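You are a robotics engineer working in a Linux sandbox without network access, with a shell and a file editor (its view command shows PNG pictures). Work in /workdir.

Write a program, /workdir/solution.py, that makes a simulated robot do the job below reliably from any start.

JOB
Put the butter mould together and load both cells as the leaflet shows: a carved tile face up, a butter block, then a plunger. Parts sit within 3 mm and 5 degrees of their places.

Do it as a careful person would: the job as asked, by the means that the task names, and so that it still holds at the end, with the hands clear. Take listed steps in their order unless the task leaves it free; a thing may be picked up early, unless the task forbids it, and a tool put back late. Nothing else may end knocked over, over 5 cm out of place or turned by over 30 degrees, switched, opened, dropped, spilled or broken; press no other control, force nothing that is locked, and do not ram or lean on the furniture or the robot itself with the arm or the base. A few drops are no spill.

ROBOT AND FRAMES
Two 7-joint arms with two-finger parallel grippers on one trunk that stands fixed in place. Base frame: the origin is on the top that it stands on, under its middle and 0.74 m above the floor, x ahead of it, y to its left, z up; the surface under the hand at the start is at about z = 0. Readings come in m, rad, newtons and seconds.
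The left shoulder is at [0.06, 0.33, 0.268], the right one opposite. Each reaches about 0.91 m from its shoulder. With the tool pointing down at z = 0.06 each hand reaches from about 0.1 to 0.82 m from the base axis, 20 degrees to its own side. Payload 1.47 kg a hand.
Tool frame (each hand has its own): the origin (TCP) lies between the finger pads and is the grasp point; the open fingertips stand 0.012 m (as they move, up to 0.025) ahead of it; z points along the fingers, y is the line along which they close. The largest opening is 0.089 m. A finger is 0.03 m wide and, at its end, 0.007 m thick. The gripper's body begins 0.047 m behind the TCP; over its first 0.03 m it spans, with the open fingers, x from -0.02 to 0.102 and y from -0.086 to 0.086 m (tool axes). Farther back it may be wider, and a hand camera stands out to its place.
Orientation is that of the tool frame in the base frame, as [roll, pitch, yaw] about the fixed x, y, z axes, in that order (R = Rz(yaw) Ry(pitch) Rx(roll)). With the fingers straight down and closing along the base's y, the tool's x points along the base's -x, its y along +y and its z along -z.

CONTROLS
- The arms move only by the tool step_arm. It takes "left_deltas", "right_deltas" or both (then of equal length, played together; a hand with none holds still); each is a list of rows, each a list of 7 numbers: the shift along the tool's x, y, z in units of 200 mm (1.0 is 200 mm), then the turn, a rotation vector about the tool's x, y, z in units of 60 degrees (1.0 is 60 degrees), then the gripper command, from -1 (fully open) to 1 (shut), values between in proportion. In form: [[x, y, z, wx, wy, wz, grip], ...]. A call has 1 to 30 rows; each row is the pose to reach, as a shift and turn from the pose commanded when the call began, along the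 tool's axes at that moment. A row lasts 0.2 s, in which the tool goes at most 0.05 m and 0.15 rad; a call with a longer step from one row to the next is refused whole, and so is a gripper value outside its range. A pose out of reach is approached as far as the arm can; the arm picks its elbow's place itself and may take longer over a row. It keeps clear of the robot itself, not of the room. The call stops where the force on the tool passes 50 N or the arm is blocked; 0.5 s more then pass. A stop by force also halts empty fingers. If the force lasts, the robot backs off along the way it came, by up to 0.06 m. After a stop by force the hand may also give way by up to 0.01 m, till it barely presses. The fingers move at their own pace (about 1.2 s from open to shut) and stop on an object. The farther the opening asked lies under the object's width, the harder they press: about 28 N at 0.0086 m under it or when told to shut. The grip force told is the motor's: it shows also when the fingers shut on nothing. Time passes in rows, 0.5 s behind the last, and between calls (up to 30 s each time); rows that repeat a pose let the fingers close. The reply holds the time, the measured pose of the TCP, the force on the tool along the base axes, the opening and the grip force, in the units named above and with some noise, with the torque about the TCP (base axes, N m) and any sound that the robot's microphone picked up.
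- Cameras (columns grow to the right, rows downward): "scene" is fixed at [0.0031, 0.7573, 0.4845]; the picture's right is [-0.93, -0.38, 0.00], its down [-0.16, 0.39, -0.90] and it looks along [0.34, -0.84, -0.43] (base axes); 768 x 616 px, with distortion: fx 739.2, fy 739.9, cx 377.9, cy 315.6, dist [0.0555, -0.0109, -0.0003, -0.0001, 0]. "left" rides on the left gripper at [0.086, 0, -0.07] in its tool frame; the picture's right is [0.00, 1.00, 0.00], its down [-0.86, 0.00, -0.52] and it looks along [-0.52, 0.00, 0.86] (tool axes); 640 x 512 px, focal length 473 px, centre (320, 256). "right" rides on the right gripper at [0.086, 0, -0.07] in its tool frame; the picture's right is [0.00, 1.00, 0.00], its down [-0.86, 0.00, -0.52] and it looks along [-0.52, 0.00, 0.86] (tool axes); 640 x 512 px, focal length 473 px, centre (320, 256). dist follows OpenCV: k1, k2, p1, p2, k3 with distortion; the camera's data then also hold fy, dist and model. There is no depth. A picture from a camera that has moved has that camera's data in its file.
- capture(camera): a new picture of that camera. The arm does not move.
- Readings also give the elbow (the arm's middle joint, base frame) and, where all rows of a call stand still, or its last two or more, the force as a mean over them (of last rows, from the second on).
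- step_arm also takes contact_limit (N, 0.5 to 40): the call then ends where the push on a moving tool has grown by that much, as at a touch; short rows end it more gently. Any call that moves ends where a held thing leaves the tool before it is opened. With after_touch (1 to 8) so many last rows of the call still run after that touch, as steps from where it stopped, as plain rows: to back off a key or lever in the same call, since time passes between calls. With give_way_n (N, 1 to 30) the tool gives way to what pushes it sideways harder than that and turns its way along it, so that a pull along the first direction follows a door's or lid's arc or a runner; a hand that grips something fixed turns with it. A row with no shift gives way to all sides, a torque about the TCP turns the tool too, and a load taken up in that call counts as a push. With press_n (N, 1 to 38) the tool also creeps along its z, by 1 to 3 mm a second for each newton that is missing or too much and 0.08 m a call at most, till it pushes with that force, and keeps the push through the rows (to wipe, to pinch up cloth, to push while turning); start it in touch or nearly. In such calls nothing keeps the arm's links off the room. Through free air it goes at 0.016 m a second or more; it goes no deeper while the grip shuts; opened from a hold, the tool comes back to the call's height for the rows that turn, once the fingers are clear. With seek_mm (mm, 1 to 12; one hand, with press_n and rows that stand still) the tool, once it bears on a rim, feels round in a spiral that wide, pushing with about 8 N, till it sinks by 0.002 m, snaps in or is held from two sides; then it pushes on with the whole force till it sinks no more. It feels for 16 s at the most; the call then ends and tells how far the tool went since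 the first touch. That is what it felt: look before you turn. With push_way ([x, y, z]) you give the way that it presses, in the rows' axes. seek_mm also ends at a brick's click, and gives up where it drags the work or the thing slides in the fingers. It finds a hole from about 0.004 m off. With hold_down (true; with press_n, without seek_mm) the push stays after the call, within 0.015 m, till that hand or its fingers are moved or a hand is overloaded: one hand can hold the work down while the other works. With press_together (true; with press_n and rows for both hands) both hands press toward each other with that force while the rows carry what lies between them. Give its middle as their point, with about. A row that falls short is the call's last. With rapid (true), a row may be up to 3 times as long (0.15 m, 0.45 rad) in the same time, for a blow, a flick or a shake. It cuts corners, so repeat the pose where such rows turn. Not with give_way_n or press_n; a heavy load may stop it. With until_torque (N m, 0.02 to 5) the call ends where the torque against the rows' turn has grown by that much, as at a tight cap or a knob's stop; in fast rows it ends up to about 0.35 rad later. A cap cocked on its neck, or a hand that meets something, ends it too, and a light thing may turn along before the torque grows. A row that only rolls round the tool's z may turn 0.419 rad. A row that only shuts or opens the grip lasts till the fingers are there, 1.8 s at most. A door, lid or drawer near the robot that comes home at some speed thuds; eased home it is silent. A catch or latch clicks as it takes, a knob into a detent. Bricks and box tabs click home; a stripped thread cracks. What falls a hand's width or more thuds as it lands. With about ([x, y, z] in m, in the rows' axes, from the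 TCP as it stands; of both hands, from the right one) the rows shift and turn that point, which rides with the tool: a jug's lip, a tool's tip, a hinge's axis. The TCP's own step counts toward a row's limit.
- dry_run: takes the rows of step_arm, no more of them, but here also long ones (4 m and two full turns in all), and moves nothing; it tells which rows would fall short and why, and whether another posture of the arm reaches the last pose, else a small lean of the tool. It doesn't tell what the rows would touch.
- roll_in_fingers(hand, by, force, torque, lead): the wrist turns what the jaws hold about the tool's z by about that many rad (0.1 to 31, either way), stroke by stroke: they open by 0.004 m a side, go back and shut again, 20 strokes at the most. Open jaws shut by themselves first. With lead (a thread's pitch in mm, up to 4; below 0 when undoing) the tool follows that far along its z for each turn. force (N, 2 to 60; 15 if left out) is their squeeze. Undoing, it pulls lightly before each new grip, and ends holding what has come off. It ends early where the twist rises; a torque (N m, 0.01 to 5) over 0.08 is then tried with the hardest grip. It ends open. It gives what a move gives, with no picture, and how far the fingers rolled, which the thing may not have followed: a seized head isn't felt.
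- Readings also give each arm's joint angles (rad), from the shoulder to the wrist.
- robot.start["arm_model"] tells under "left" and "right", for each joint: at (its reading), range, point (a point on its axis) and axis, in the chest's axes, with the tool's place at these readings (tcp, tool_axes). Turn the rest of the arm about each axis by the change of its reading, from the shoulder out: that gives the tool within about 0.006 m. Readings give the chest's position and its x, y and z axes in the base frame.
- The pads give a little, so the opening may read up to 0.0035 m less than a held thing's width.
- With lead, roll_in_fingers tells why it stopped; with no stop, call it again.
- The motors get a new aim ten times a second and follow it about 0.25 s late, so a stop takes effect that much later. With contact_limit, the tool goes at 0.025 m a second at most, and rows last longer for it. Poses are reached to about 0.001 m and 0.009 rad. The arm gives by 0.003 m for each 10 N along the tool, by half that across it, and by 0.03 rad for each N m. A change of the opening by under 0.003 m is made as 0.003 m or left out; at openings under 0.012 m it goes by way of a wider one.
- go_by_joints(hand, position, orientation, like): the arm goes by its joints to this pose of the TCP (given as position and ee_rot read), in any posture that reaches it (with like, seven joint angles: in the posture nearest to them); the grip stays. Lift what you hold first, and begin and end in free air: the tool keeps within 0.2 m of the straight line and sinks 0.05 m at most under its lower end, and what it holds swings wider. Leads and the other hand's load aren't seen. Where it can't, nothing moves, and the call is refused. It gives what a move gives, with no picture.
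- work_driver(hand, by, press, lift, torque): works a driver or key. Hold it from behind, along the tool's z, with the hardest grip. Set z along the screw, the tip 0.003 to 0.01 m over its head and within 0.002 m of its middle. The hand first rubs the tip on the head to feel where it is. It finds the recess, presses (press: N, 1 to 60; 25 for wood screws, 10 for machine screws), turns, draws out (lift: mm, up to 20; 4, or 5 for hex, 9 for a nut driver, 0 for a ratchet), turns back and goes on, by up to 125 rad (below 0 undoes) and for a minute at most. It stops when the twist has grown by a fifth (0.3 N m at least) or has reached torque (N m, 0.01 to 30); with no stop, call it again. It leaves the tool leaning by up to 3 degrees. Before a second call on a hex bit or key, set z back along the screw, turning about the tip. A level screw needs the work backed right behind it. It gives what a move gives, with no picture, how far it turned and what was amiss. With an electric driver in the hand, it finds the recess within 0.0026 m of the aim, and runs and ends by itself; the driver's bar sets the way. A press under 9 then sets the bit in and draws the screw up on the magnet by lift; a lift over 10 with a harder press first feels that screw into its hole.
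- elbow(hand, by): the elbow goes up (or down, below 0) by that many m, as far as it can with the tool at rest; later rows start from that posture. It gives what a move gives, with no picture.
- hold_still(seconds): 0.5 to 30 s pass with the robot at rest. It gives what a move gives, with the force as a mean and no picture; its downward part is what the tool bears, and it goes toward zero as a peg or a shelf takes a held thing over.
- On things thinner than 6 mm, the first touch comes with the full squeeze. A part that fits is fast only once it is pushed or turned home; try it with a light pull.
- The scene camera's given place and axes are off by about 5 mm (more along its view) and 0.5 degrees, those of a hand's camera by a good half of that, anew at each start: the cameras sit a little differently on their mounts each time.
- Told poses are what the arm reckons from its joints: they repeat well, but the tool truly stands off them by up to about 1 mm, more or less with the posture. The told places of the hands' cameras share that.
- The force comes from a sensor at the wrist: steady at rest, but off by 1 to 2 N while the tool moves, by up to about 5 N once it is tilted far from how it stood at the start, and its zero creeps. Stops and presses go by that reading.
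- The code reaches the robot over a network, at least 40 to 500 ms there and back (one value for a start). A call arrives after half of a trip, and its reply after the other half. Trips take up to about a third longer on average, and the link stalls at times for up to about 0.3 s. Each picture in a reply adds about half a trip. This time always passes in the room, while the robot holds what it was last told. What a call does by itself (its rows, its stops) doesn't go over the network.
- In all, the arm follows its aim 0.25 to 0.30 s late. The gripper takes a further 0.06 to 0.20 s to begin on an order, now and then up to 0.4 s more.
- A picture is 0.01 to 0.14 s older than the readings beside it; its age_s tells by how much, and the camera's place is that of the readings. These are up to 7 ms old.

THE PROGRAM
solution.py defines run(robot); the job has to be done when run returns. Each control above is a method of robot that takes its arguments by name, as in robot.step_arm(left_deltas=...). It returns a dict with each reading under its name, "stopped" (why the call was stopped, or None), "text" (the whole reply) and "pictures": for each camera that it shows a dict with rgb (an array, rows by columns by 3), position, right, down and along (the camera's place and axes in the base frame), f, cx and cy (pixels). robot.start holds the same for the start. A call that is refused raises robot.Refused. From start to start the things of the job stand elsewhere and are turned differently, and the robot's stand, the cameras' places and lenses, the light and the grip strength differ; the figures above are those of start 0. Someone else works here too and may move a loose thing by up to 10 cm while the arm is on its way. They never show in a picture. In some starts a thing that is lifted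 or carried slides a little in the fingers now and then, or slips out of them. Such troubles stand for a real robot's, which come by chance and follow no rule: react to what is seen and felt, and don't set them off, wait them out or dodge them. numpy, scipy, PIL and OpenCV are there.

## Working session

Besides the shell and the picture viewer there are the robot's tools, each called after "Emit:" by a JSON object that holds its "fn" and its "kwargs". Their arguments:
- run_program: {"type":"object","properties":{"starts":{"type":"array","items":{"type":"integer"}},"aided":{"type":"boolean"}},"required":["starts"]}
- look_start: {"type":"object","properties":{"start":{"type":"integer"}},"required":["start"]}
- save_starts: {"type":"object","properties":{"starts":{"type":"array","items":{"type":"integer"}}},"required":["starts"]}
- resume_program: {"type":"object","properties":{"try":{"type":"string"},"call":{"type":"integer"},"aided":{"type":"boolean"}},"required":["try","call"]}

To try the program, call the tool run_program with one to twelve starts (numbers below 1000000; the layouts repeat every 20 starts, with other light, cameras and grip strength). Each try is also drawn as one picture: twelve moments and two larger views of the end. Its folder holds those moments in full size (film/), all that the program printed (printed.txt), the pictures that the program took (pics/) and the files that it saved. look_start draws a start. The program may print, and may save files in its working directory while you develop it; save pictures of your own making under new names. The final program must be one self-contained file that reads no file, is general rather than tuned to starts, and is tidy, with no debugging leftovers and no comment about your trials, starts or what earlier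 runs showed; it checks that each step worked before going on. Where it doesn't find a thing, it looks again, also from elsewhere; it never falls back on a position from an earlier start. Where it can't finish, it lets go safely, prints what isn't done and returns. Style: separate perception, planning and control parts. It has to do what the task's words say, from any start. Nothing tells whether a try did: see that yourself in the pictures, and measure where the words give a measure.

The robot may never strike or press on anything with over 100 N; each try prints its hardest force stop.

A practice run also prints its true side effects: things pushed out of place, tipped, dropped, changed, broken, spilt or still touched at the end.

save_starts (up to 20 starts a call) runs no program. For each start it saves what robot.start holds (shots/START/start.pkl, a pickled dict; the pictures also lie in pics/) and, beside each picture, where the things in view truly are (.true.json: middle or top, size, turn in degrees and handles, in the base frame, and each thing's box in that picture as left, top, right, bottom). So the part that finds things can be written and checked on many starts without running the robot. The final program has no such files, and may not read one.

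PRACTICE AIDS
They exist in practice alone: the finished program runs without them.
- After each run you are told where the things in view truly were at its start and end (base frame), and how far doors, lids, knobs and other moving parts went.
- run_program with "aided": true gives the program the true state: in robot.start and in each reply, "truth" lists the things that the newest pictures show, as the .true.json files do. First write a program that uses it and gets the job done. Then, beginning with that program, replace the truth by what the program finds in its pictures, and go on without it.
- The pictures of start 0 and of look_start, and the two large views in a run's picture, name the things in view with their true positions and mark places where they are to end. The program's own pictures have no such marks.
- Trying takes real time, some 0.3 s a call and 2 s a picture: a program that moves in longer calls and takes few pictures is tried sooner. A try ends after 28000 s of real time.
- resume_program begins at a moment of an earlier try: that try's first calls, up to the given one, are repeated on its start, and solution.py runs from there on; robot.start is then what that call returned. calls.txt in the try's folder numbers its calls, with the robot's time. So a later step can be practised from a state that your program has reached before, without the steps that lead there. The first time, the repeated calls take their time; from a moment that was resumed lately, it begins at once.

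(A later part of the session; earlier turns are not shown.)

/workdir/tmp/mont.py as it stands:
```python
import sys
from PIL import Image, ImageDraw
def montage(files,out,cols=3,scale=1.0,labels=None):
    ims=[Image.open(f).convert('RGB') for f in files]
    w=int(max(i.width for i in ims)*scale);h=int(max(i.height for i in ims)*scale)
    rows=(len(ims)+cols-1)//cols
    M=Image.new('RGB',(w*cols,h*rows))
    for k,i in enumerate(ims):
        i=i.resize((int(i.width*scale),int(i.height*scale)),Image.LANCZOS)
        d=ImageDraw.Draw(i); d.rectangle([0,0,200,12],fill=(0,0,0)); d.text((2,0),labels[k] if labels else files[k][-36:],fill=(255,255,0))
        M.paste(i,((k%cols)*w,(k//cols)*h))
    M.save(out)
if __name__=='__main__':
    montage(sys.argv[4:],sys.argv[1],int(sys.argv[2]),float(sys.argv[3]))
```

View /workdir/tmp/m1.png

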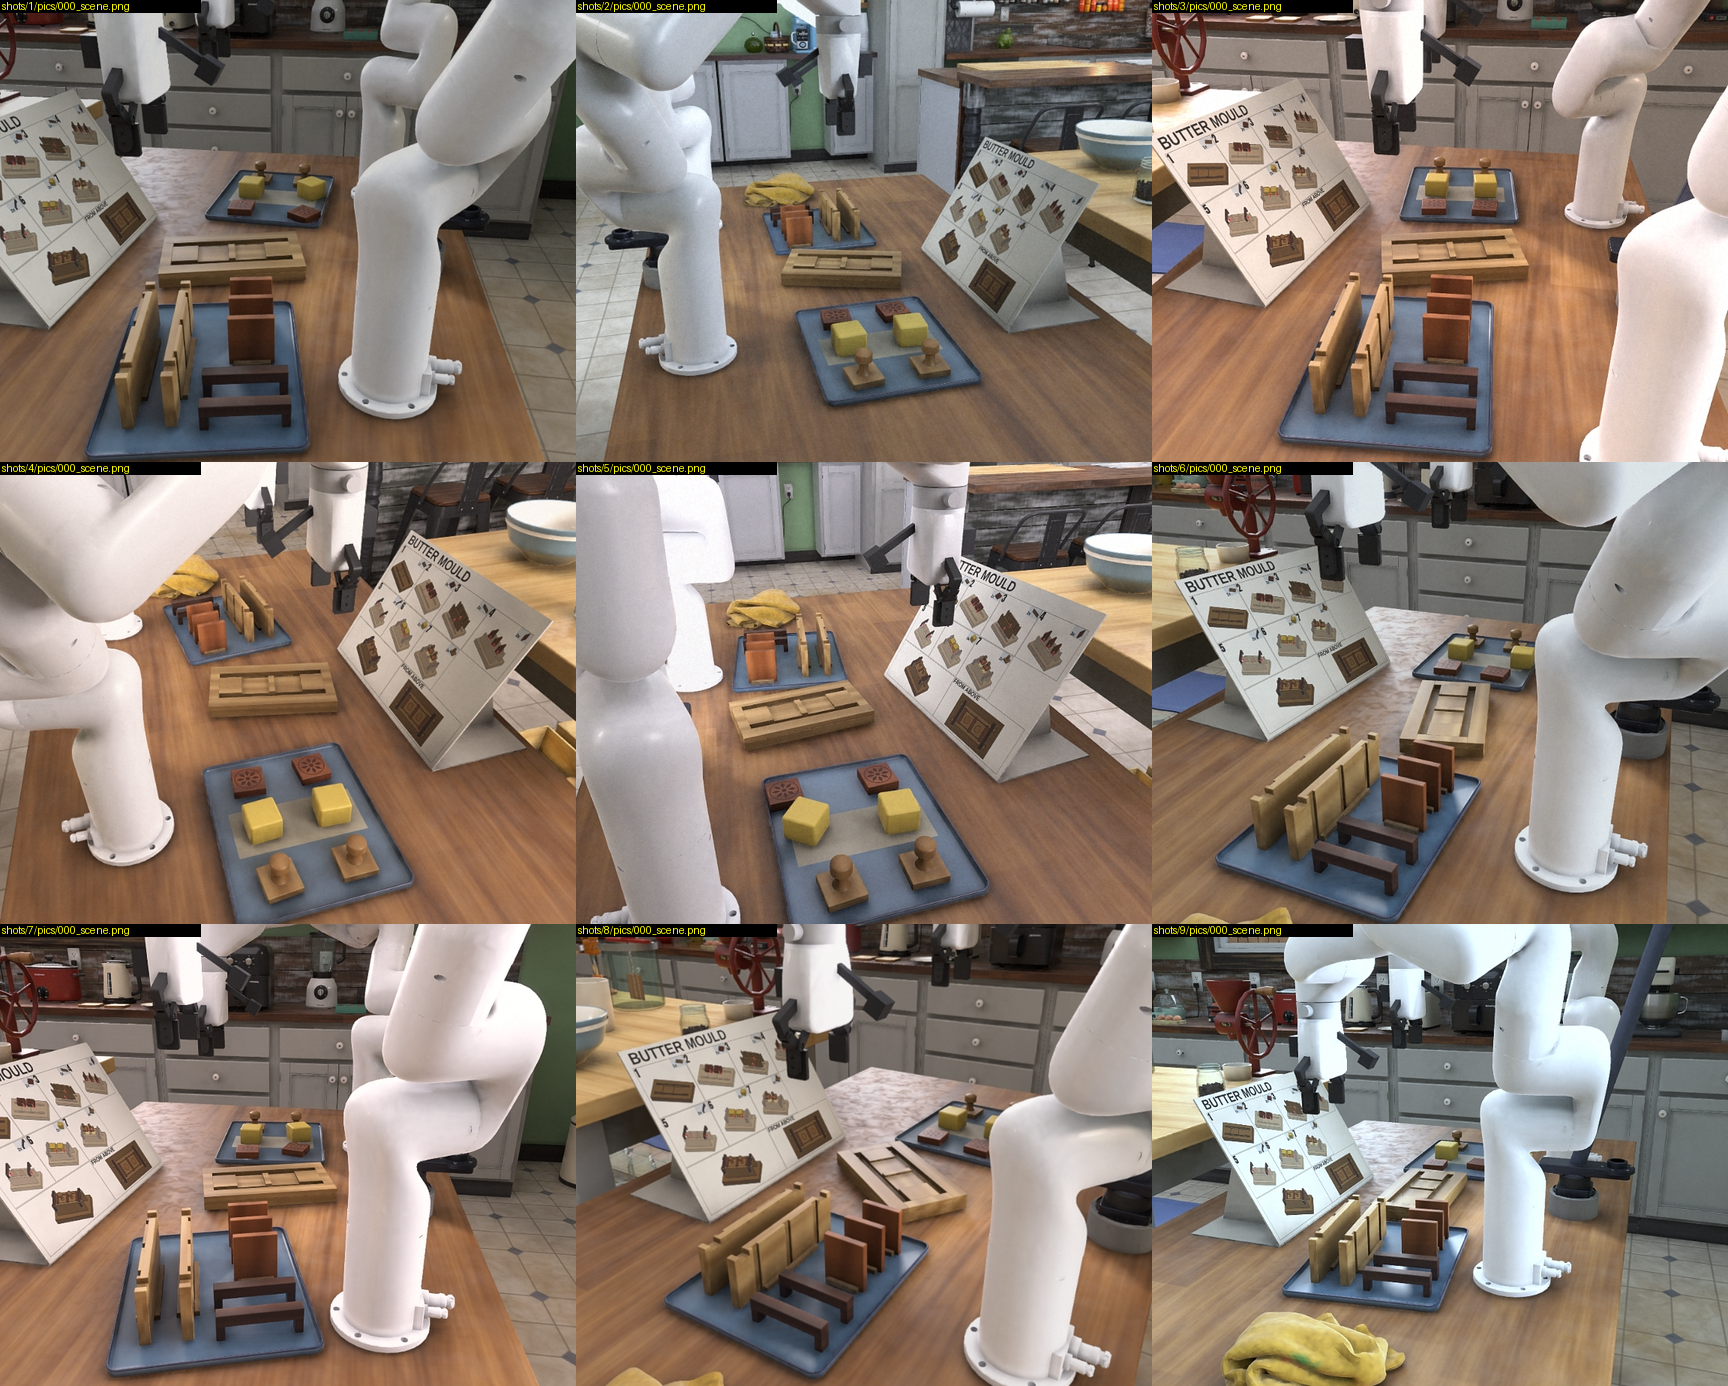

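View /workdir/tmp/m2.png

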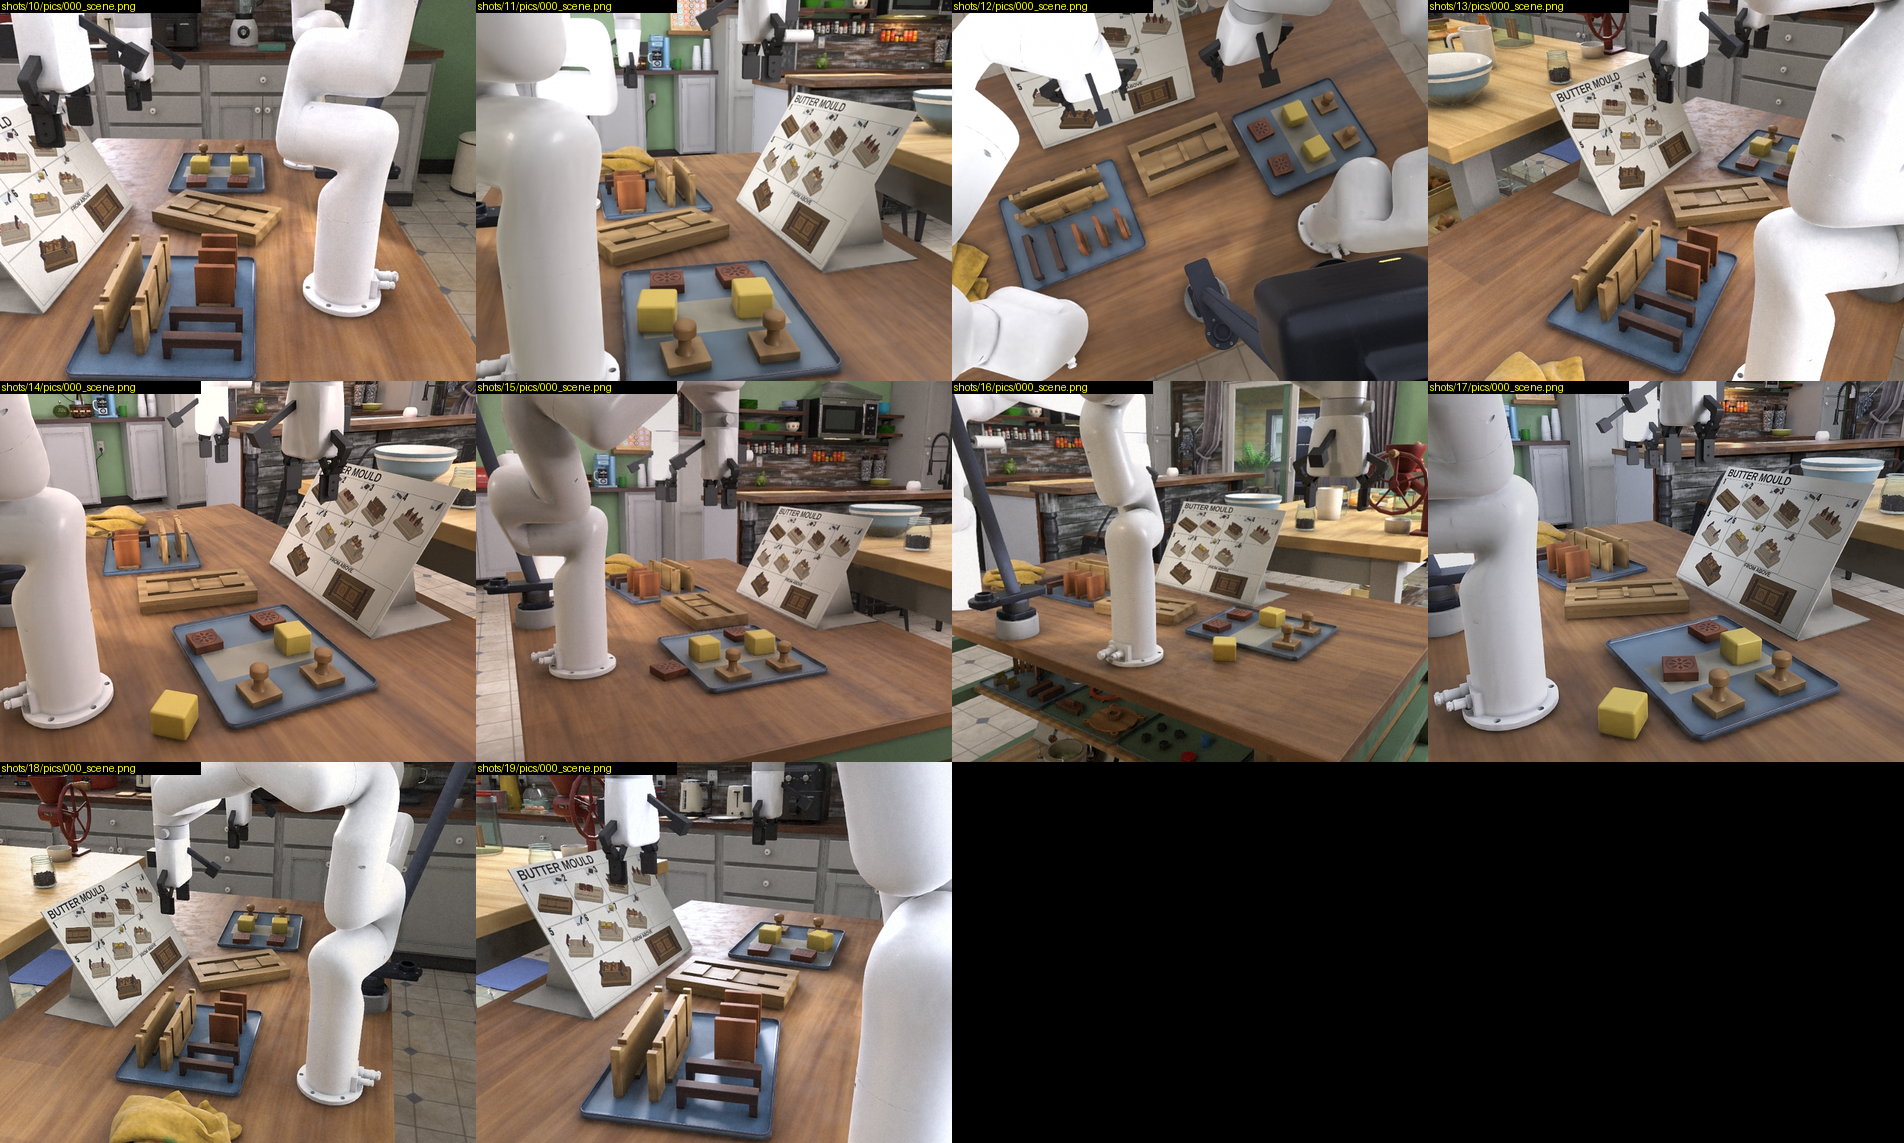

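```bash
cd /workdir; python3 - <<'E'
import json,pickle
for s in range(5,20):
    T={}
    for c in ['scene','left','right']:
        for t in json.load(open(f'shots/{s}/pics/000_{c}.true.json'))['things']:
            T[(t['name'],tuple(t.get('centre',t.get('top',[]))))]=t
    d=pickle.load(open(f'shots/{s}/start.pkl','rb'))
    print('START',s,d['left_position'],d['left_ee_rot'],d['right_position'],d['right_ee_rot'],d['pictures']['left']['f'],d['pictures']['right']['f'])
    out=[]
    for t in T.values():
        if 'yaw' not in t: out.append(str(t)); continue
        out.append(f"{t['name'].split()[-1][:4]} {t['centre'][0]*1000:.0f},{t['centre'][1]*1000:.0f},{t['centre'][2]*1000:.0f} {t['yaw']:.0f}" + (f" T{t['tilt']}" if t['tilt'] else ''))
    print('  '+'|'.join(out))
E
```

```text
START 5 [0.1186, 0.7262, 0.2798] [-3.141, 0.0, 3.142] [0.4601, -0.0432, 0.2578] [-3.142, -0.004, 3.142] 473.2 473.2
  base 265,98,15 -172|wall 363,368,42 -96|wall 313,373,42 84|boar 218,372,41 -96|boar 213,322,41 -96|boar 208,273,41 -96|yoke 237,486,22 -96|yoke 231,431,22 -96|tile 351,-133,12 -84|bloc 354,-228,24 -91|plun 357,-323,30 -88|tile 201,-134,12 93|bloc 222,-214,24 53|plun 247,-326,30 -83|leaf 602,41,133 -81|{'name': 'yellow t-shirt', 'centre': [0.26, 0.702, 0.022], 'corners': [[0.229, 0.808, 0.01], [0.144, 0.646, 0.005], [0.278, 0.591, 0.015], [0.355, 0.705, 0.017]], 'top_z': 0.065, 'own_corners': [[0.283, 0.651, 0.003], [0.254, 0.706, 0.002], [0.322, 0.734, 0.001], [0.145, 0.658, 0.002]], 'lies_open': 0.22, 'neck': [0.225, 0.747, 0.002]}
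START 6 [0.3689, 0.2797, 0.3367] [3.14, 0.0, -3.141] [0.3773, -0.105, 0.3462] [3.142, 0.0, -3.141] 473.2 473.2
  base 323,37,15 -76|wall 417,357,42 -92|wall 367,359,42 88|boar 272,352,41 -92|boar 271,302,41 -92|boar 269,252,41 -92|yoke 284,466,22 -92|yoke 282,411,22 -92|tile 410,-193,12 -85|bloc 412,-288,24 -92|plun 414,-383,30 -89|tile 300,-195,12 -94|bloc 262,-285,24 5|plun 304,-385,30 -84|tray 332,360,6 -92|tray 357,-289,6 -89
START 7 [0.3692, 0.1306, 0.3261] [-3.141, 0.0, 3.141] [0.4115, -0.2112, 0.2569] [3.141, 0.002, -3.14] 473.2 473.2
  base 266,-41,15 -163|wall 368,321,42 -73|wall 321,307,42 107|boar 233,269,41 -73|boar 247,221,41 -73|boar 262,174,41 -73|yoke 207,382,22 -73|yoke 223,329,22 -73|tile 343,-234,12 -81|bloc 351,-329,24 -88|plun 360,-423,30 -85|tile 232,-264,12 -104|bloc 236,-361,24 26|plun 250,-433,30 -80|tray 296,-334,6 -85|leaf 626,55,133 -94
START 8 [0.3943, 0.2417, 0.2834] [-3.142, 0.0, 3.141] [0.3672, -0.1375, 0.3539] [3.14, 0.0, 3.14] 473.2 473.2
  base 377,34,15 -35|wall 445,340,42 -90|wall 395,340,42 90|boar 300,330,41 -90|boar 300,280,41 -90|boar 300,230,41 -90|yoke 308,445,22 -90|yoke 308,390,22 -90|tile 405,-188,12 -89|bloc 400,-283,24 -96|plun 395,-378,30 -93|tile 295,-183,12 -98|bloc 290,-278,24 -89|plun 286,-372,30 -88|tray 360,340,6 -90|leaf 675,101,133 -90
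START 9 [0.4362, 0.2407, 0.2528] [-3.142, 0.0, 3.141] [0.3871, -0.0603, 0.335] [-3.14, 0.0, 3.142] 473.2 473.2
  base 322,31,15 91|wall 366,347,42 -84|wall 316,342,42 96|boar 223,321,41 -84|boar 228,272,41 -84|boar 234,222,41 -84|yoke 218,436,22 -84|yoke 224,382,22 -84|tile 365,-185,12 -86|bloc 365,-280,24 -93|plun 365,-375,30 -90|tile 259,-225,12 -97|leaf 581,136,133 -90|tray 281,338,6 -84|tray 310,-280,6 -90
START 10 [0.4394, 0.4336, 0.3129] [-3.142, 0.0, -3.141] [0.4627, -0.0233, 0.2512] [3.141, 0.0, 3.14] 473.2 473.2
  base 289,68,15 156|wall 412,385,42 -90|wall 362,385,42 90|boar 267,375,41 -90|boar 267,325,41 -90|boar 267,275,41 -90|yoke 274,490,22 -90|yoke 274,435,22 -90|tile 361,-145,12 -85|bloc 362,-240,24 -92|plun 364,-335,30 -89|tile 251,-147,12 -94|bloc 252,-242,24 -85|plun 254,-337,30 -84|leaf 611,188,133 -95|tray 327,385,6 -90
START 11 [0.2393, 0.6882, 0.2666] [3.141, 0.0, 3.14] [0.3904, -0.0296, 0.3243] [-3.142, 0.0, -3.141] 473.2 473.2
  base 224,73,15 -159|wall 334,365,42 -88|wall 284,364,42 92|boar 189,351,41 -88|boar 191,301,41 -88|boar 192,251,41 -88|yoke 194,467,22 -88|yoke 196,412,22 -88|tile 319,-138,12 -89|bloc 315,-233,24 -96|plun 310,-328,30 -93|tile 210,-132,12 -98|bloc 181,-235,24 167|plun 200,-322,30 -88|{'name': 'yellow t-shirt', 'centre': [0.21, 0.702, 0.022], 'corners': [[0.179, 0.808, 0.01], [0.094, 0.646, 0.005], [0.228, 0.591, 0.015], [0.305, 0.705, 0.017]], 'top_z': 0.065, 'own_corners': [[0.233, 0.651, 0.003], [0.204, 0.706, 0.002], [0.272, 0.734, 0.001], [0.095, 0.658, 0.002]], 'lies_open': 0.22, 'neck': [0.175, 0.747, 0.002]}|leaf 557,75,133 -87
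START 12 [0.3831, 0.0811, 0.33] [-3.14, 0.002, 3.142] [0.3418, -0.192, 0.3532] [3.142, 0.0, -3.141] 473.2 473.2
  base 360,-79,15 -87|wall 371,240,42 -88|wall 321,239,42 92|boar 226,226,41 -88|boar 228,176,41 -88|boar 230,126,41 -88|yoke 230,341,22 -88|yoke 232,286,22 -88|tile 354,-292,12 -83|bloc 359,-387,24 -90|plun 365,-482,30 -87|tile 244,-298,12 -92|bloc 249,-393,24 -83|plun 255,-488,30 -82|leaf 603,43,133 -89|tray 286,237,6 -88
START 13 [0.3819, 0.0852, 0.3279] [-3.142, -0.002, 3.141] [0.3968, -0.2375, 0.3334] [-3.141, 0.0, 3.14] 473.2 473.2
  base 363,-74,15 46|wall 419,266,42 -80|wall 369,257,42 100|boar 277,231,41 -80|boar 286,182,41 -80|boar 294,133,41 -80|yoke 266,346,22 -80|yoke 275,292,22 -80|tile 397,-294,12 -83|bloc 402,-389,24 -90|plun 406,-484,30 -87|tile 287,-300,12 -92|bloc 292,-394,24 -83|tray 335,251,6 -80|tray 347,-392,6 -87|leaf 645,-99,133 -89
START 14 [0.4804, 0.0974, 0.2818] [3.141, 0.0, -3.142] [0.4582, -0.3434, 0.283] [-3.141, 0.002, 3.141] 473.2 473.2
  base 359,-68,15 168|wall 428,231,42 -103|wall 379,243,42 77|boar 284,255,41 -103|boar 273,206,41 -103|boar 261,157,41 -103|yoke 318,365,22 -103|yoke 306,311,22 -103|tile 434,-264,12 -89|bloc 430,-359,24 -96|plun 425,-453,30 -93|tile 294,-283,12 0|bloc 183,-454,20 138|plun 315,-448,30 -88|tray 375,-356,6 -93|leaf 687,-188,133 -94
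START 15 [0.3722, 0.1199, 0.3006] [-3.141, -0.002, -3.142] [0.3654, -0.2843, 0.3123] [-3.14, 0.002, 3.141] 473.2 473.2
  base 406,-79,15 -87|wall 452,255,42 -82|wall 402,249,42 98|boar 310,226,41 -82|boar 316,177,41 -82|boar 323,127,41 -82|yoke 302,341,22 -82|yoke 309,287,22 -82|tile 413,-292,12 -84|bloc 416,-387,24 -91|plun 419,-482,30 -88|tile 203,-426,8 -165|bloc 294,-380,24 6|plun 309,-486,30 -83|tray 368,244,6 -82|tray 361,-389,6 -88
START 16 [0.3892, -0.0423, 0.3063] [3.142, 0.0, -3.141] [0.2104, -0.7008, 0.3446] [-3.141, 0.0, -3.14] 473.2 473.2
  base 311,-145,15 -81|wall 451,161,42 -89|wall 401,160,42 91|boar 307,148,41 -89|boar 307,98,41 -89|boar 308,48,41 -89|yoke 313,263,22 -89|yoke 313,208,22 -89|tile 415,-385,12 -86|bloc 415,-480,24 -93|plun 415,-575,30 -90|tile 305,-385,12 -95|bloc 170,-493,20 31|plun 305,-575,30 -85|leaf 645,-169,133 -98|tray 366,159,6 -89
START 17 [0.4824, 0.1126, 0.2817] [3.142, 0.0, -3.142] [0.3786, -0.2661, 0.3193] [-3.141, 0.002, -3.142] 473.2 473.2
  base 353,-64,15 -20|wall 438,259,42 -80|wall 389,251,42 100|boar 297,224,41 -80|boar 306,175,41 -80|boar 314,126,41 -80|yoke 285,339,22 -80|yoke 294,285,22 -80|tile 415,-285,12 -86|bloc 415,-380,24 -93|plun 415,-475,30 -90|tile 302,-377,12 -26|bloc 174,-452,20 -136|plun 305,-475,30 -85|tray 354,245,6 -80|tray 360,-380,6 -90
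START 18 [0.452, 0.0979, 0.2596] [-3.14, 0.002, 3.138] [0.3925, -0.2456, 0.329] [-3.142, 0.0, 3.14] 473.2 473.2
  base 347,-72,15 32|wall 436,281,42 -87|wall 386,278,42 93|boar 292,263,41 -87|boar 294,213,41 -87|boar 297,163,41 -87|yoke 294,378,22 -87|yoke 297,323,22 -87|tile 392,-289,12 -81|bloc 400,-384,24 -88|plun 408,-478,30 -85|tile 282,-299,12 -90|bloc 290,-393,24 -81|plun 299,-488,30 -80|leaf 628,45,133 -95|tray 351,276,6 -87
START 19 [0.5289, 0.0407, 0.2625] [-3.141, 0.0, -3.141] [0.4353, -0.4105, 0.278] [3.142, 0.0, -3.141] 473.2 473.2
  base 402,-120,15 -178|wall 436,194,42 -77|wall 387,182,42 103|boar 297,151,41 -77|boar 308,102,41 -77|boar 320,53,41 -77|yoke 278,265,22 -77|yoke 291,211,22 -77|tile 413,-334,12 -84|bloc 416,-429,24 -91|plun 419,-524,30 -88|tile 303,-337,12 -93|bloc 283,-428,24 -17|plun 309,-527,30 -83|leaf 679,-88,133 -90|tray 361,-430,6 -88
```

Emit:
{"fn": "look_start", "kwargs": {"start": 12}}

```text
clock: 0.0
left_position: [0.3831, 0.0811, 0.33]
left_ee_rot: [-3.14, 0.002, 3.142]
left_contact_force: [0.0, 0.0, 0.0]
left_moment: [0.0, 0.0, 0.0]
left_grip_width: 0.0887
left_gripper_force: 0.0
left_joint angles: [0.646, -0.243, 0.009, 2.004, 0.002, 1.379, -2.487]
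left_elbow: [0.044, 0.3411, 0.5651]
right_position: [0.3418, -0.192, 0.3532]
right_ee_rot: [3.142, 0.0, -3.141]
right_contact_force: [0.0, 0.0, 0.0]
right_moment: [0.0, 0.0, 0.0]
right_grip_width: 0.0887
right_gripper_force: 0.1
right_joint angles: [1.1, -0.634, -0.442, 2.178, -0.257, 1.552, -2.4]
right_elbow: [0.0191, -0.4609, 0.532]
chest position: [-0.0001, 0.0, 0.2679]
chest axes: [[1.0, 0.0, 0.0], [0.0, 1.0, 0.0], [0.0, 0.0, 1.0]]
pictures: runs/002_start12/pics/000_scene.png, runs/002_start12/pics/000_right.png, runs/002_start12/pics/000_left.png
```

View /workdir/runs/002_start12/pics/000_scene.png

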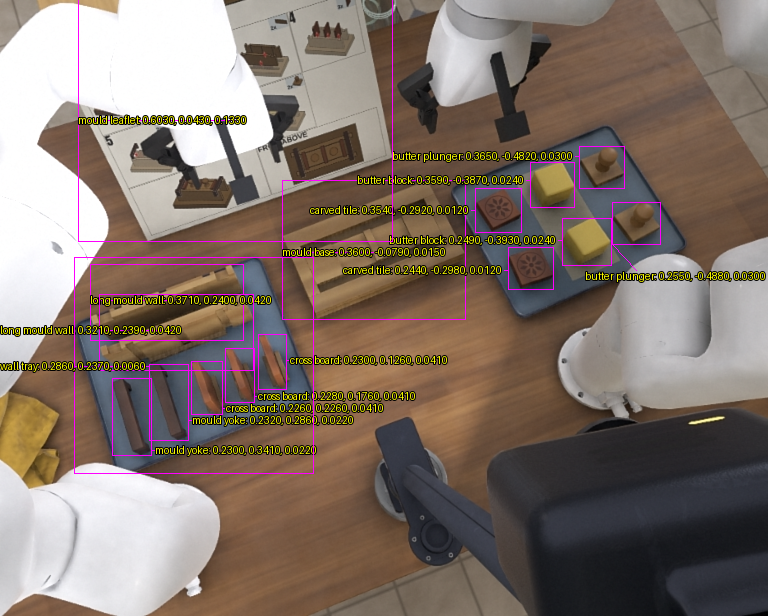

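```bash
cd /workdir; cat > solution.py <<'E'
import numpy as np, pickle
from scipy.spatial.transform import Rotation as Rot
CAM=np.array([0.086,0,-0.07]); TILT=np.arctan2(0.5177,0.8556)
def down(yaw,pitch=0.0):
    # yaw: heading in which the camera looks; pitch: fingers lean that way
    return Rot.from_euler('z',yaw).as_matrix()@Rot.from_euler('y',-pitch).as_matrix()@np.diag([-1.,1,-1])
class Arm:
    def __init__(s,robot,side):
        s.r=robot;s.side=side;s.last=robot.start;s.grip=-1
    def pose(s):
        return np.array(s.last[s.side+'_position']),Rot.from_euler('xyz',s.last[s.side+'_ee_rot']).as_matrix()
    def move(s,p,R,**kw):
        for it in range(4):
            p0,R0=s.pose()
            d=R0.T@(np.array(p)-p0); w=Rot.from_matrix(R0.T@R).as_rotvec()
            if it and np.linalg.norm(d)<0.002 and np.linalg.norm(w)<0.02: break
            n=int(max(np.linalg.norm(d)/0.04,np.linalg.norm(w)/0.13))+1
            rows=[[*(d*k/n/0.2),*(w*k/n/np.radians(60)),s.grip] for k in range(1,min(n,30)+1)]
            s.last=s.r.step_arm(**{s.side+'_deltas':rows},**kw)
            print('move',s.side,np.round(p,3),s.last[s.side+'_position'],s.last['stopped'],s.last['clock'],list(s.last.get('pictures',{}).keys()))
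            if s.last['stopped']: print(s.last['text']); break
    def look(s,target,dist,yaw,off_vertical):
        R=down(yaw,off_vertical-TILT)
        al=R@np.array([-0.5177,0,0.8556])
        c=np.array(target)-al*dist
        s.move(c-R@CAM,R)
        r=s.r.capture(camera=s.side)
        return r
def run(robot):
    L=Arm(robot,'left');R=Arm(robot,'right')
    d=np.radians
    L.move([0.36,0.30,0.3],down(0))
    print(L.last['text'])
    r=R.look([0.65,-0.083,0.15],0.36,0,d(55))
    print(r['text'],r.keys())
    R.look([0.69,-0.19,0.21],0.2,0,d(55))
    R.look([0.69,-0.083,0.21],0.2,0,d(55))
    R.look([0.69,0.02,0.21],0.2,0,d(55))
    R.look([0.64,0.02,0.13],0.2,0,d(55))
    R.look([0.64,-0.083,0.13],0.2,0,d(55))
    R.look([0.6,-0.18,0.07],0.2,0,d(50))
    R.look([0.6,0.0,0.07],0.2,0,d(50))
    R.look([0.394,-0.105,0.03],0.30,d(12),d(0))
    R.look([0.394,-0.105,0.03],0.22,d(12),d(31))
    R.look([0.394,-0.105,0.03],0.22,d(102),d(31))
    R.look([0.36,-0.38,0.03],0.30,0,d(0))
    R.look([0.36,-0.42,0.03],0.22,0,d(50))
    L.look([0.33,0.23,0.03],0.35,d(22),d(0))
    L.look([0.37,0.24,0.04],0.25,d(22),d(50))
    L.look([0.37,0.24,0.04],0.25,d(-68),d(31))
    L.look([0.27,0.2,0.04],0.25,d(-68),d(45))
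E
```

```text
(no output)
```

Emit:
{"fn": "run_program", "kwargs": {"starts": [0], "aided": true}}

```text
start 0: the program ran to its end; ended at 56 s after 42 calls; force stops 0; side effects: none; picture: runs/003_start0/film.png
truly, at the start (base frame, m): mould base middle [0.394, -0.105, 0.015], turned 12.0 degrees; long mould wall middle [0.403, 0.256, 0.042], turned -68.0 degrees; long mould wall middle [0.357, 0.237, 0.042], turned 112.0 degrees; cross board middle [0.272, 0.192, 0.041], turned -68.0 degrees; cross board middle [0.291, 0.146, 0.041], turned -68.0 degrees; cross board middle [0.31, 0.1, 0.041], turned -68.0 degrees; mould yoke middle [0.237, 0.302, 0.022], turned -68.0 degrees; mould yoke middle [0.257, 0.251, 0.022], turned -68.0 degrees; carved tile middle [0.418, -0.284, 0.012], turned -88.0 degrees; butter block middle [0.415, -0.379, 0.024], turned -95.0 degrees; butter plunger middle [0.412, -0.474, 0.03], turned -92.0 degrees; carved tile middle [0.308, -0.28, 0.012], turned -97.0 degrees; butter block middle [0.267, -0.382, 0.024], turned 76.0 degrees; butter plunger middle [0.302, -0.47, 0.03], turned -87.0 degrees; mould leaflet middle [0.658, -0.083, 0.133], turned -88.0 degrees; print tray middle [0.359, -0.377, 0.006], turned -92.0 degrees
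truly, at the end (base frame, m): mould base middle [0.394, -0.105, 0.015], turned 12.0 degrees; long mould wall middle [0.403, 0.256, 0.042], turned -68.0 degrees; long mould wall middle [0.357, 0.237, 0.042], turned 112.0 degrees; cross board middle [0.272, 0.192, 0.041], turned -68.0 degrees; cross board middle [0.291, 0.146, 0.041], turned -68.0 degrees; cross board middle [0.31, 0.1, 0.041], turned -68.0 degrees; mould yoke middle [0.237, 0.302, 0.022], turned -68.0 degrees; mould yoke middle [0.257, 0.251, 0.022], turned -68.0 degrees; carved tile middle [0.418, -0.284, 0.012], turned -88.0 degrees; butter block middle [0.415, -0.379, 0.024], turned -95.0 degrees; butter plunger middle [0.412, -0.474, 0.03], turned -92.0 degrees; carved tile middle [0.308, -0.28, 0.012], turned -97.0 degrees; butter block middle [0.267, -0.382, 0.024], turned 76.0 degrees; butter plunger middle [0.302, -0.47, 0.03], turned -87.0 degrees; print tray middle [0.359, -0.377, 0.006], turned -92.0 degrees; wall tray middle [0.324, 0.224, 0.006], turned -68.0 degrees
_ee_rot: [-3.138, 0.004, 3.141]
left_contact_force: [-0.2, -0.5, 0.1]
left_moment: [0.08, -0.02, -0.01]
left_grip_width: 0.0887
left_gripper_force: 0.1
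left_joint angles: [0.127, -0.618, -0.024, 2.384, -0.012, 1.372, -3.032]
left_elbow: [-0.066, 0.3471, 0.537]
right_position: [0.4599, -0.2857, 0.2499]
right_ee_rot: [-3.14, 0.0, 3.14]
right_contact_force: [0.0, 0.1, 0.0]
right_moment: [-0.01, 0.0, 0.0]
right_grip_width: 0.0887
right_gripper_force: 0.1
right_joint angles: [1.304, -0.511, -1.021, 2.204, -0.456, 1.255, -2.644]
right_elbow: [0.0719, -0.4569, 0.537]
left joints allow a turn about the tool's z of: [1.571, -6.283]
chest position: [-0.0, 0.0001, 0.2678]
chest axes: [[1.0, 0.0001, 0.0], [-0.0001, 1.0, 0.0], [0.0, 0.0, 1.0]]
move right [ 0.462 -0.083  0.327] [0.4626, -0.0839, 0.3264] None 5.2 []
taken dict_keys(['stopped', 'text', 'taken', 'truth', 'pictures'])
move right [ 0.633 -0.19   0.295] [0.6329, -0.1902, 0.2963] None 7.9 []
move right [ 0.633 -0.083  0.295] [0.6338, -0.0831, 0.2957] None 9.9 []
move right [0.633 0.02  0.295] [0.6318, 0.0208, 0.2968] None 12.6 []
move right [0.633 0.02  0.295] [0.6331, 0.0203, 0.2945] None 13.7 []
move right [0.583 0.02  0.215] [0.5829, 0.0196, 0.2152] None 15.8 []
move right [ 0.583 -0.083  0.215] [0.5837, -0.0819, 0.2149] None 18.5 []
move right [ 0.551 -0.18   0.16 ] [0.55, -0.1797, 0.1605] None 20.5 []
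move right [0.551 0.    0.16 ] [0.5512, -0.0009, 0.1595] None 22.8 []
move right [ 0.431 -0.097  0.226] [0.4304, -0.0967, 0.2253] None 25.5 []
move right [ 0.367 -0.111  0.148] [0.3665, -0.1107, 0.1485] None 28.1 []
move right [ 0.4   -0.132  0.148] [0.3935, -0.1286, 0.1496] None 31.9 []
move right [ 0.4   -0.132  0.148] [0.3927, -0.1288, 0.151] None 32.9 []
move right [ 0.4   -0.132  0.148] [0.3923, -0.1288, 0.1524] None 34.0 []
move right [ 0.4   -0.132  0.148] [0.3922, -0.1304, 0.153] None 35.1 []
move right [ 0.397 -0.38   0.226] [0.3961, -0.3794, 0.2262] None 38.8 []
move right [ 0.295 -0.42   0.133] [0.2959, -0.4194, 0.1322] None 41.5 []
move left [0.365 0.244 0.276] [0.3658, 0.2435, 0.2757] None 44.0 []
move left [0.289 0.207 0.162] [0.2885, 0.2071, 0.1618] None 46.8 []
move left [0.354 0.28  0.184] [0.3545, 0.2793, 0.1829] None 50.7 []
move left [0.241 0.271 0.169] [0.2681, 0.2726, 0.1746] None 52.5 []
move left [0.241 0.271 0.169] [0.2635, 0.271, 0.1744] None 53.6 []
move left [0.241 0.271 0.169] [0.2611, 0.27, 0.1748] None 54.7 []
move left [0.241 0.271 0.169] [0.2582, 0.2691, 0.1744] None 55.8 []
```

```bash
cd /workdir; ls runs/003_start0 runs/003_start0/pics; head -30 runs/003_start0/printed.txt | cut -c1-200; head -20 runs/003_start0/calls.txt | cut -c1-200; P=runs/003_start0/pics; python3 - <<'E'
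import glob,sys
sys.path.insert(0,'tmp')
from mont import montage
from PIL import Image
fs=sorted(f for f in glob.glob('runs/003_start0/pics/*.png') if '000_' not in f)
for k,f in enumerate(fs): Image.open(f).rotate(180).save(f'tmp/e{k}.png')
montage([f'tmp/e{k}.png' for k in range(0,8)],'tmp/m1.png',3,1.0)
montage([f'tmp/e{k}.png' for k in range(8,len(fs))],'tmp/m2.png',3,1.0)
E
```

```text
runs/003_start0:
calls.txt
film
film.png
pics
printed.txt
solution.py

runs/003_start0/pics:
000_left.json
000_left.png
000_right.json
000_right.png
000_scene.json
000_scene.png
004_right.json
004_right.png
006_right.json
006_right.png
008_right.json
008_right.png
012_right.json
012_right.png
014_right.json
014_right.png
017_right.json
017_right.png
019_right.json
019_right.png
021_right.json
021_right.png
024_right.json
024_right.png
026_right.json
026_right.png
032_right.json
032_right.png
035_right.json
035_right.png
037_right.json
037_right.png
040_left.json
040_left.png
042_left.json
042_left.png
045_left.json
045_left.png
051_left.json
051_left.png
move left [0.36 0.3  0.3 ] [0.3592, 0.3004, 0.3003] None 2.4 []
clock: 2.4
left_position: [0.3592, 0.3004, 0.3003]
left_ee_rot: [-3.138, 0.004, 3.141]
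left_contact_force: [-0.2, -0.5, 0.1]
left_moment: [0.08, -0.02, -0.01]
left_grip_width: 0.0887
left_gripper_force: 0.1
left_joint angles: [0.127, -0.618, -0.024, 2.384, -0.012, 1.372, -3.032]
left_elbow: [-0.066, 0.3471, 0.537]
right_position: [0.4599, -0.2857, 0.2499]
right_ee_rot: [-3.14, 0.0, 3.14]
right_contact_force: [0.0, 0.1, 0.0]
right_moment: [-0.01, 0.0, 0.0]
right_grip_width: 0.0887
right_gripper_force: 0.1
right_joint angles: [1.304, -0.511, -1.021, 2.204, -0.456, 1.255, -2.644]
right_elbow: [0.0719, -0.4569, 0.537]
left joints allow a turn about the tool's z of: [1.571, -6.283]
chest position: [-0.0, 0.0001, 0.2678]
chest axes: [[1.0, 0.0001, 0.0], [-0.0001, 1.0, 0.0], [0.0, 0.0, 1.0]]
move right [ 0.462 -0.083  0.327] [0.4626, -0.0839, 0.3264] None 5.2 []
taken dict_keys(['stopped', 'text', 'taken', 'truth', 'pictures'])
move right [ 0.633 -0.19   0.295] [0.6329, -0.1902, 0.2963] None 7.9 []
move right [ 0.633 -0.083  0.295] [0.6338, -0.0831, 0.2957] None 9.9 []
move right [0.633 0.02  0.295] [0.6318, 0.0208, 0.2968] None 12.6 []
move right [0.633 0.02  0.295] [0.6331, 0.0203, 0.2945] None 13.7 []
move right [0.583 0.02  0.215] [0.5829, 0.0196, 0.2152] None 15.8 []
move right [ 0.583 -0.083  0.215] [0.5837, -0.0819, 0.2149] None 18.5 []
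move right [ 0.551 -0.18   0.16 ] [0.55, -0.1797, 0.1605] None 20.5 []
1 2.4 s step_arm
2 5.2 s step_arm
3 5.5 s capture
4 7.9 s step_arm
5 8.2 s capture
6 9.9 s step_arm
7 10.2 s capture
8 12.6 s step_arm
9 13.7 s step_arm
10 14.0 s capture
11 15.8 s step_arm
12 16.1 s capture
13 18.5 s step_arm
14 18.8 s capture
15 20.5 s step_arm
16 20.8 s capture
17 22.8 s step_arm
18 23.1 s capture
19 25.5 s step_arm
20 25.8 s capture
```

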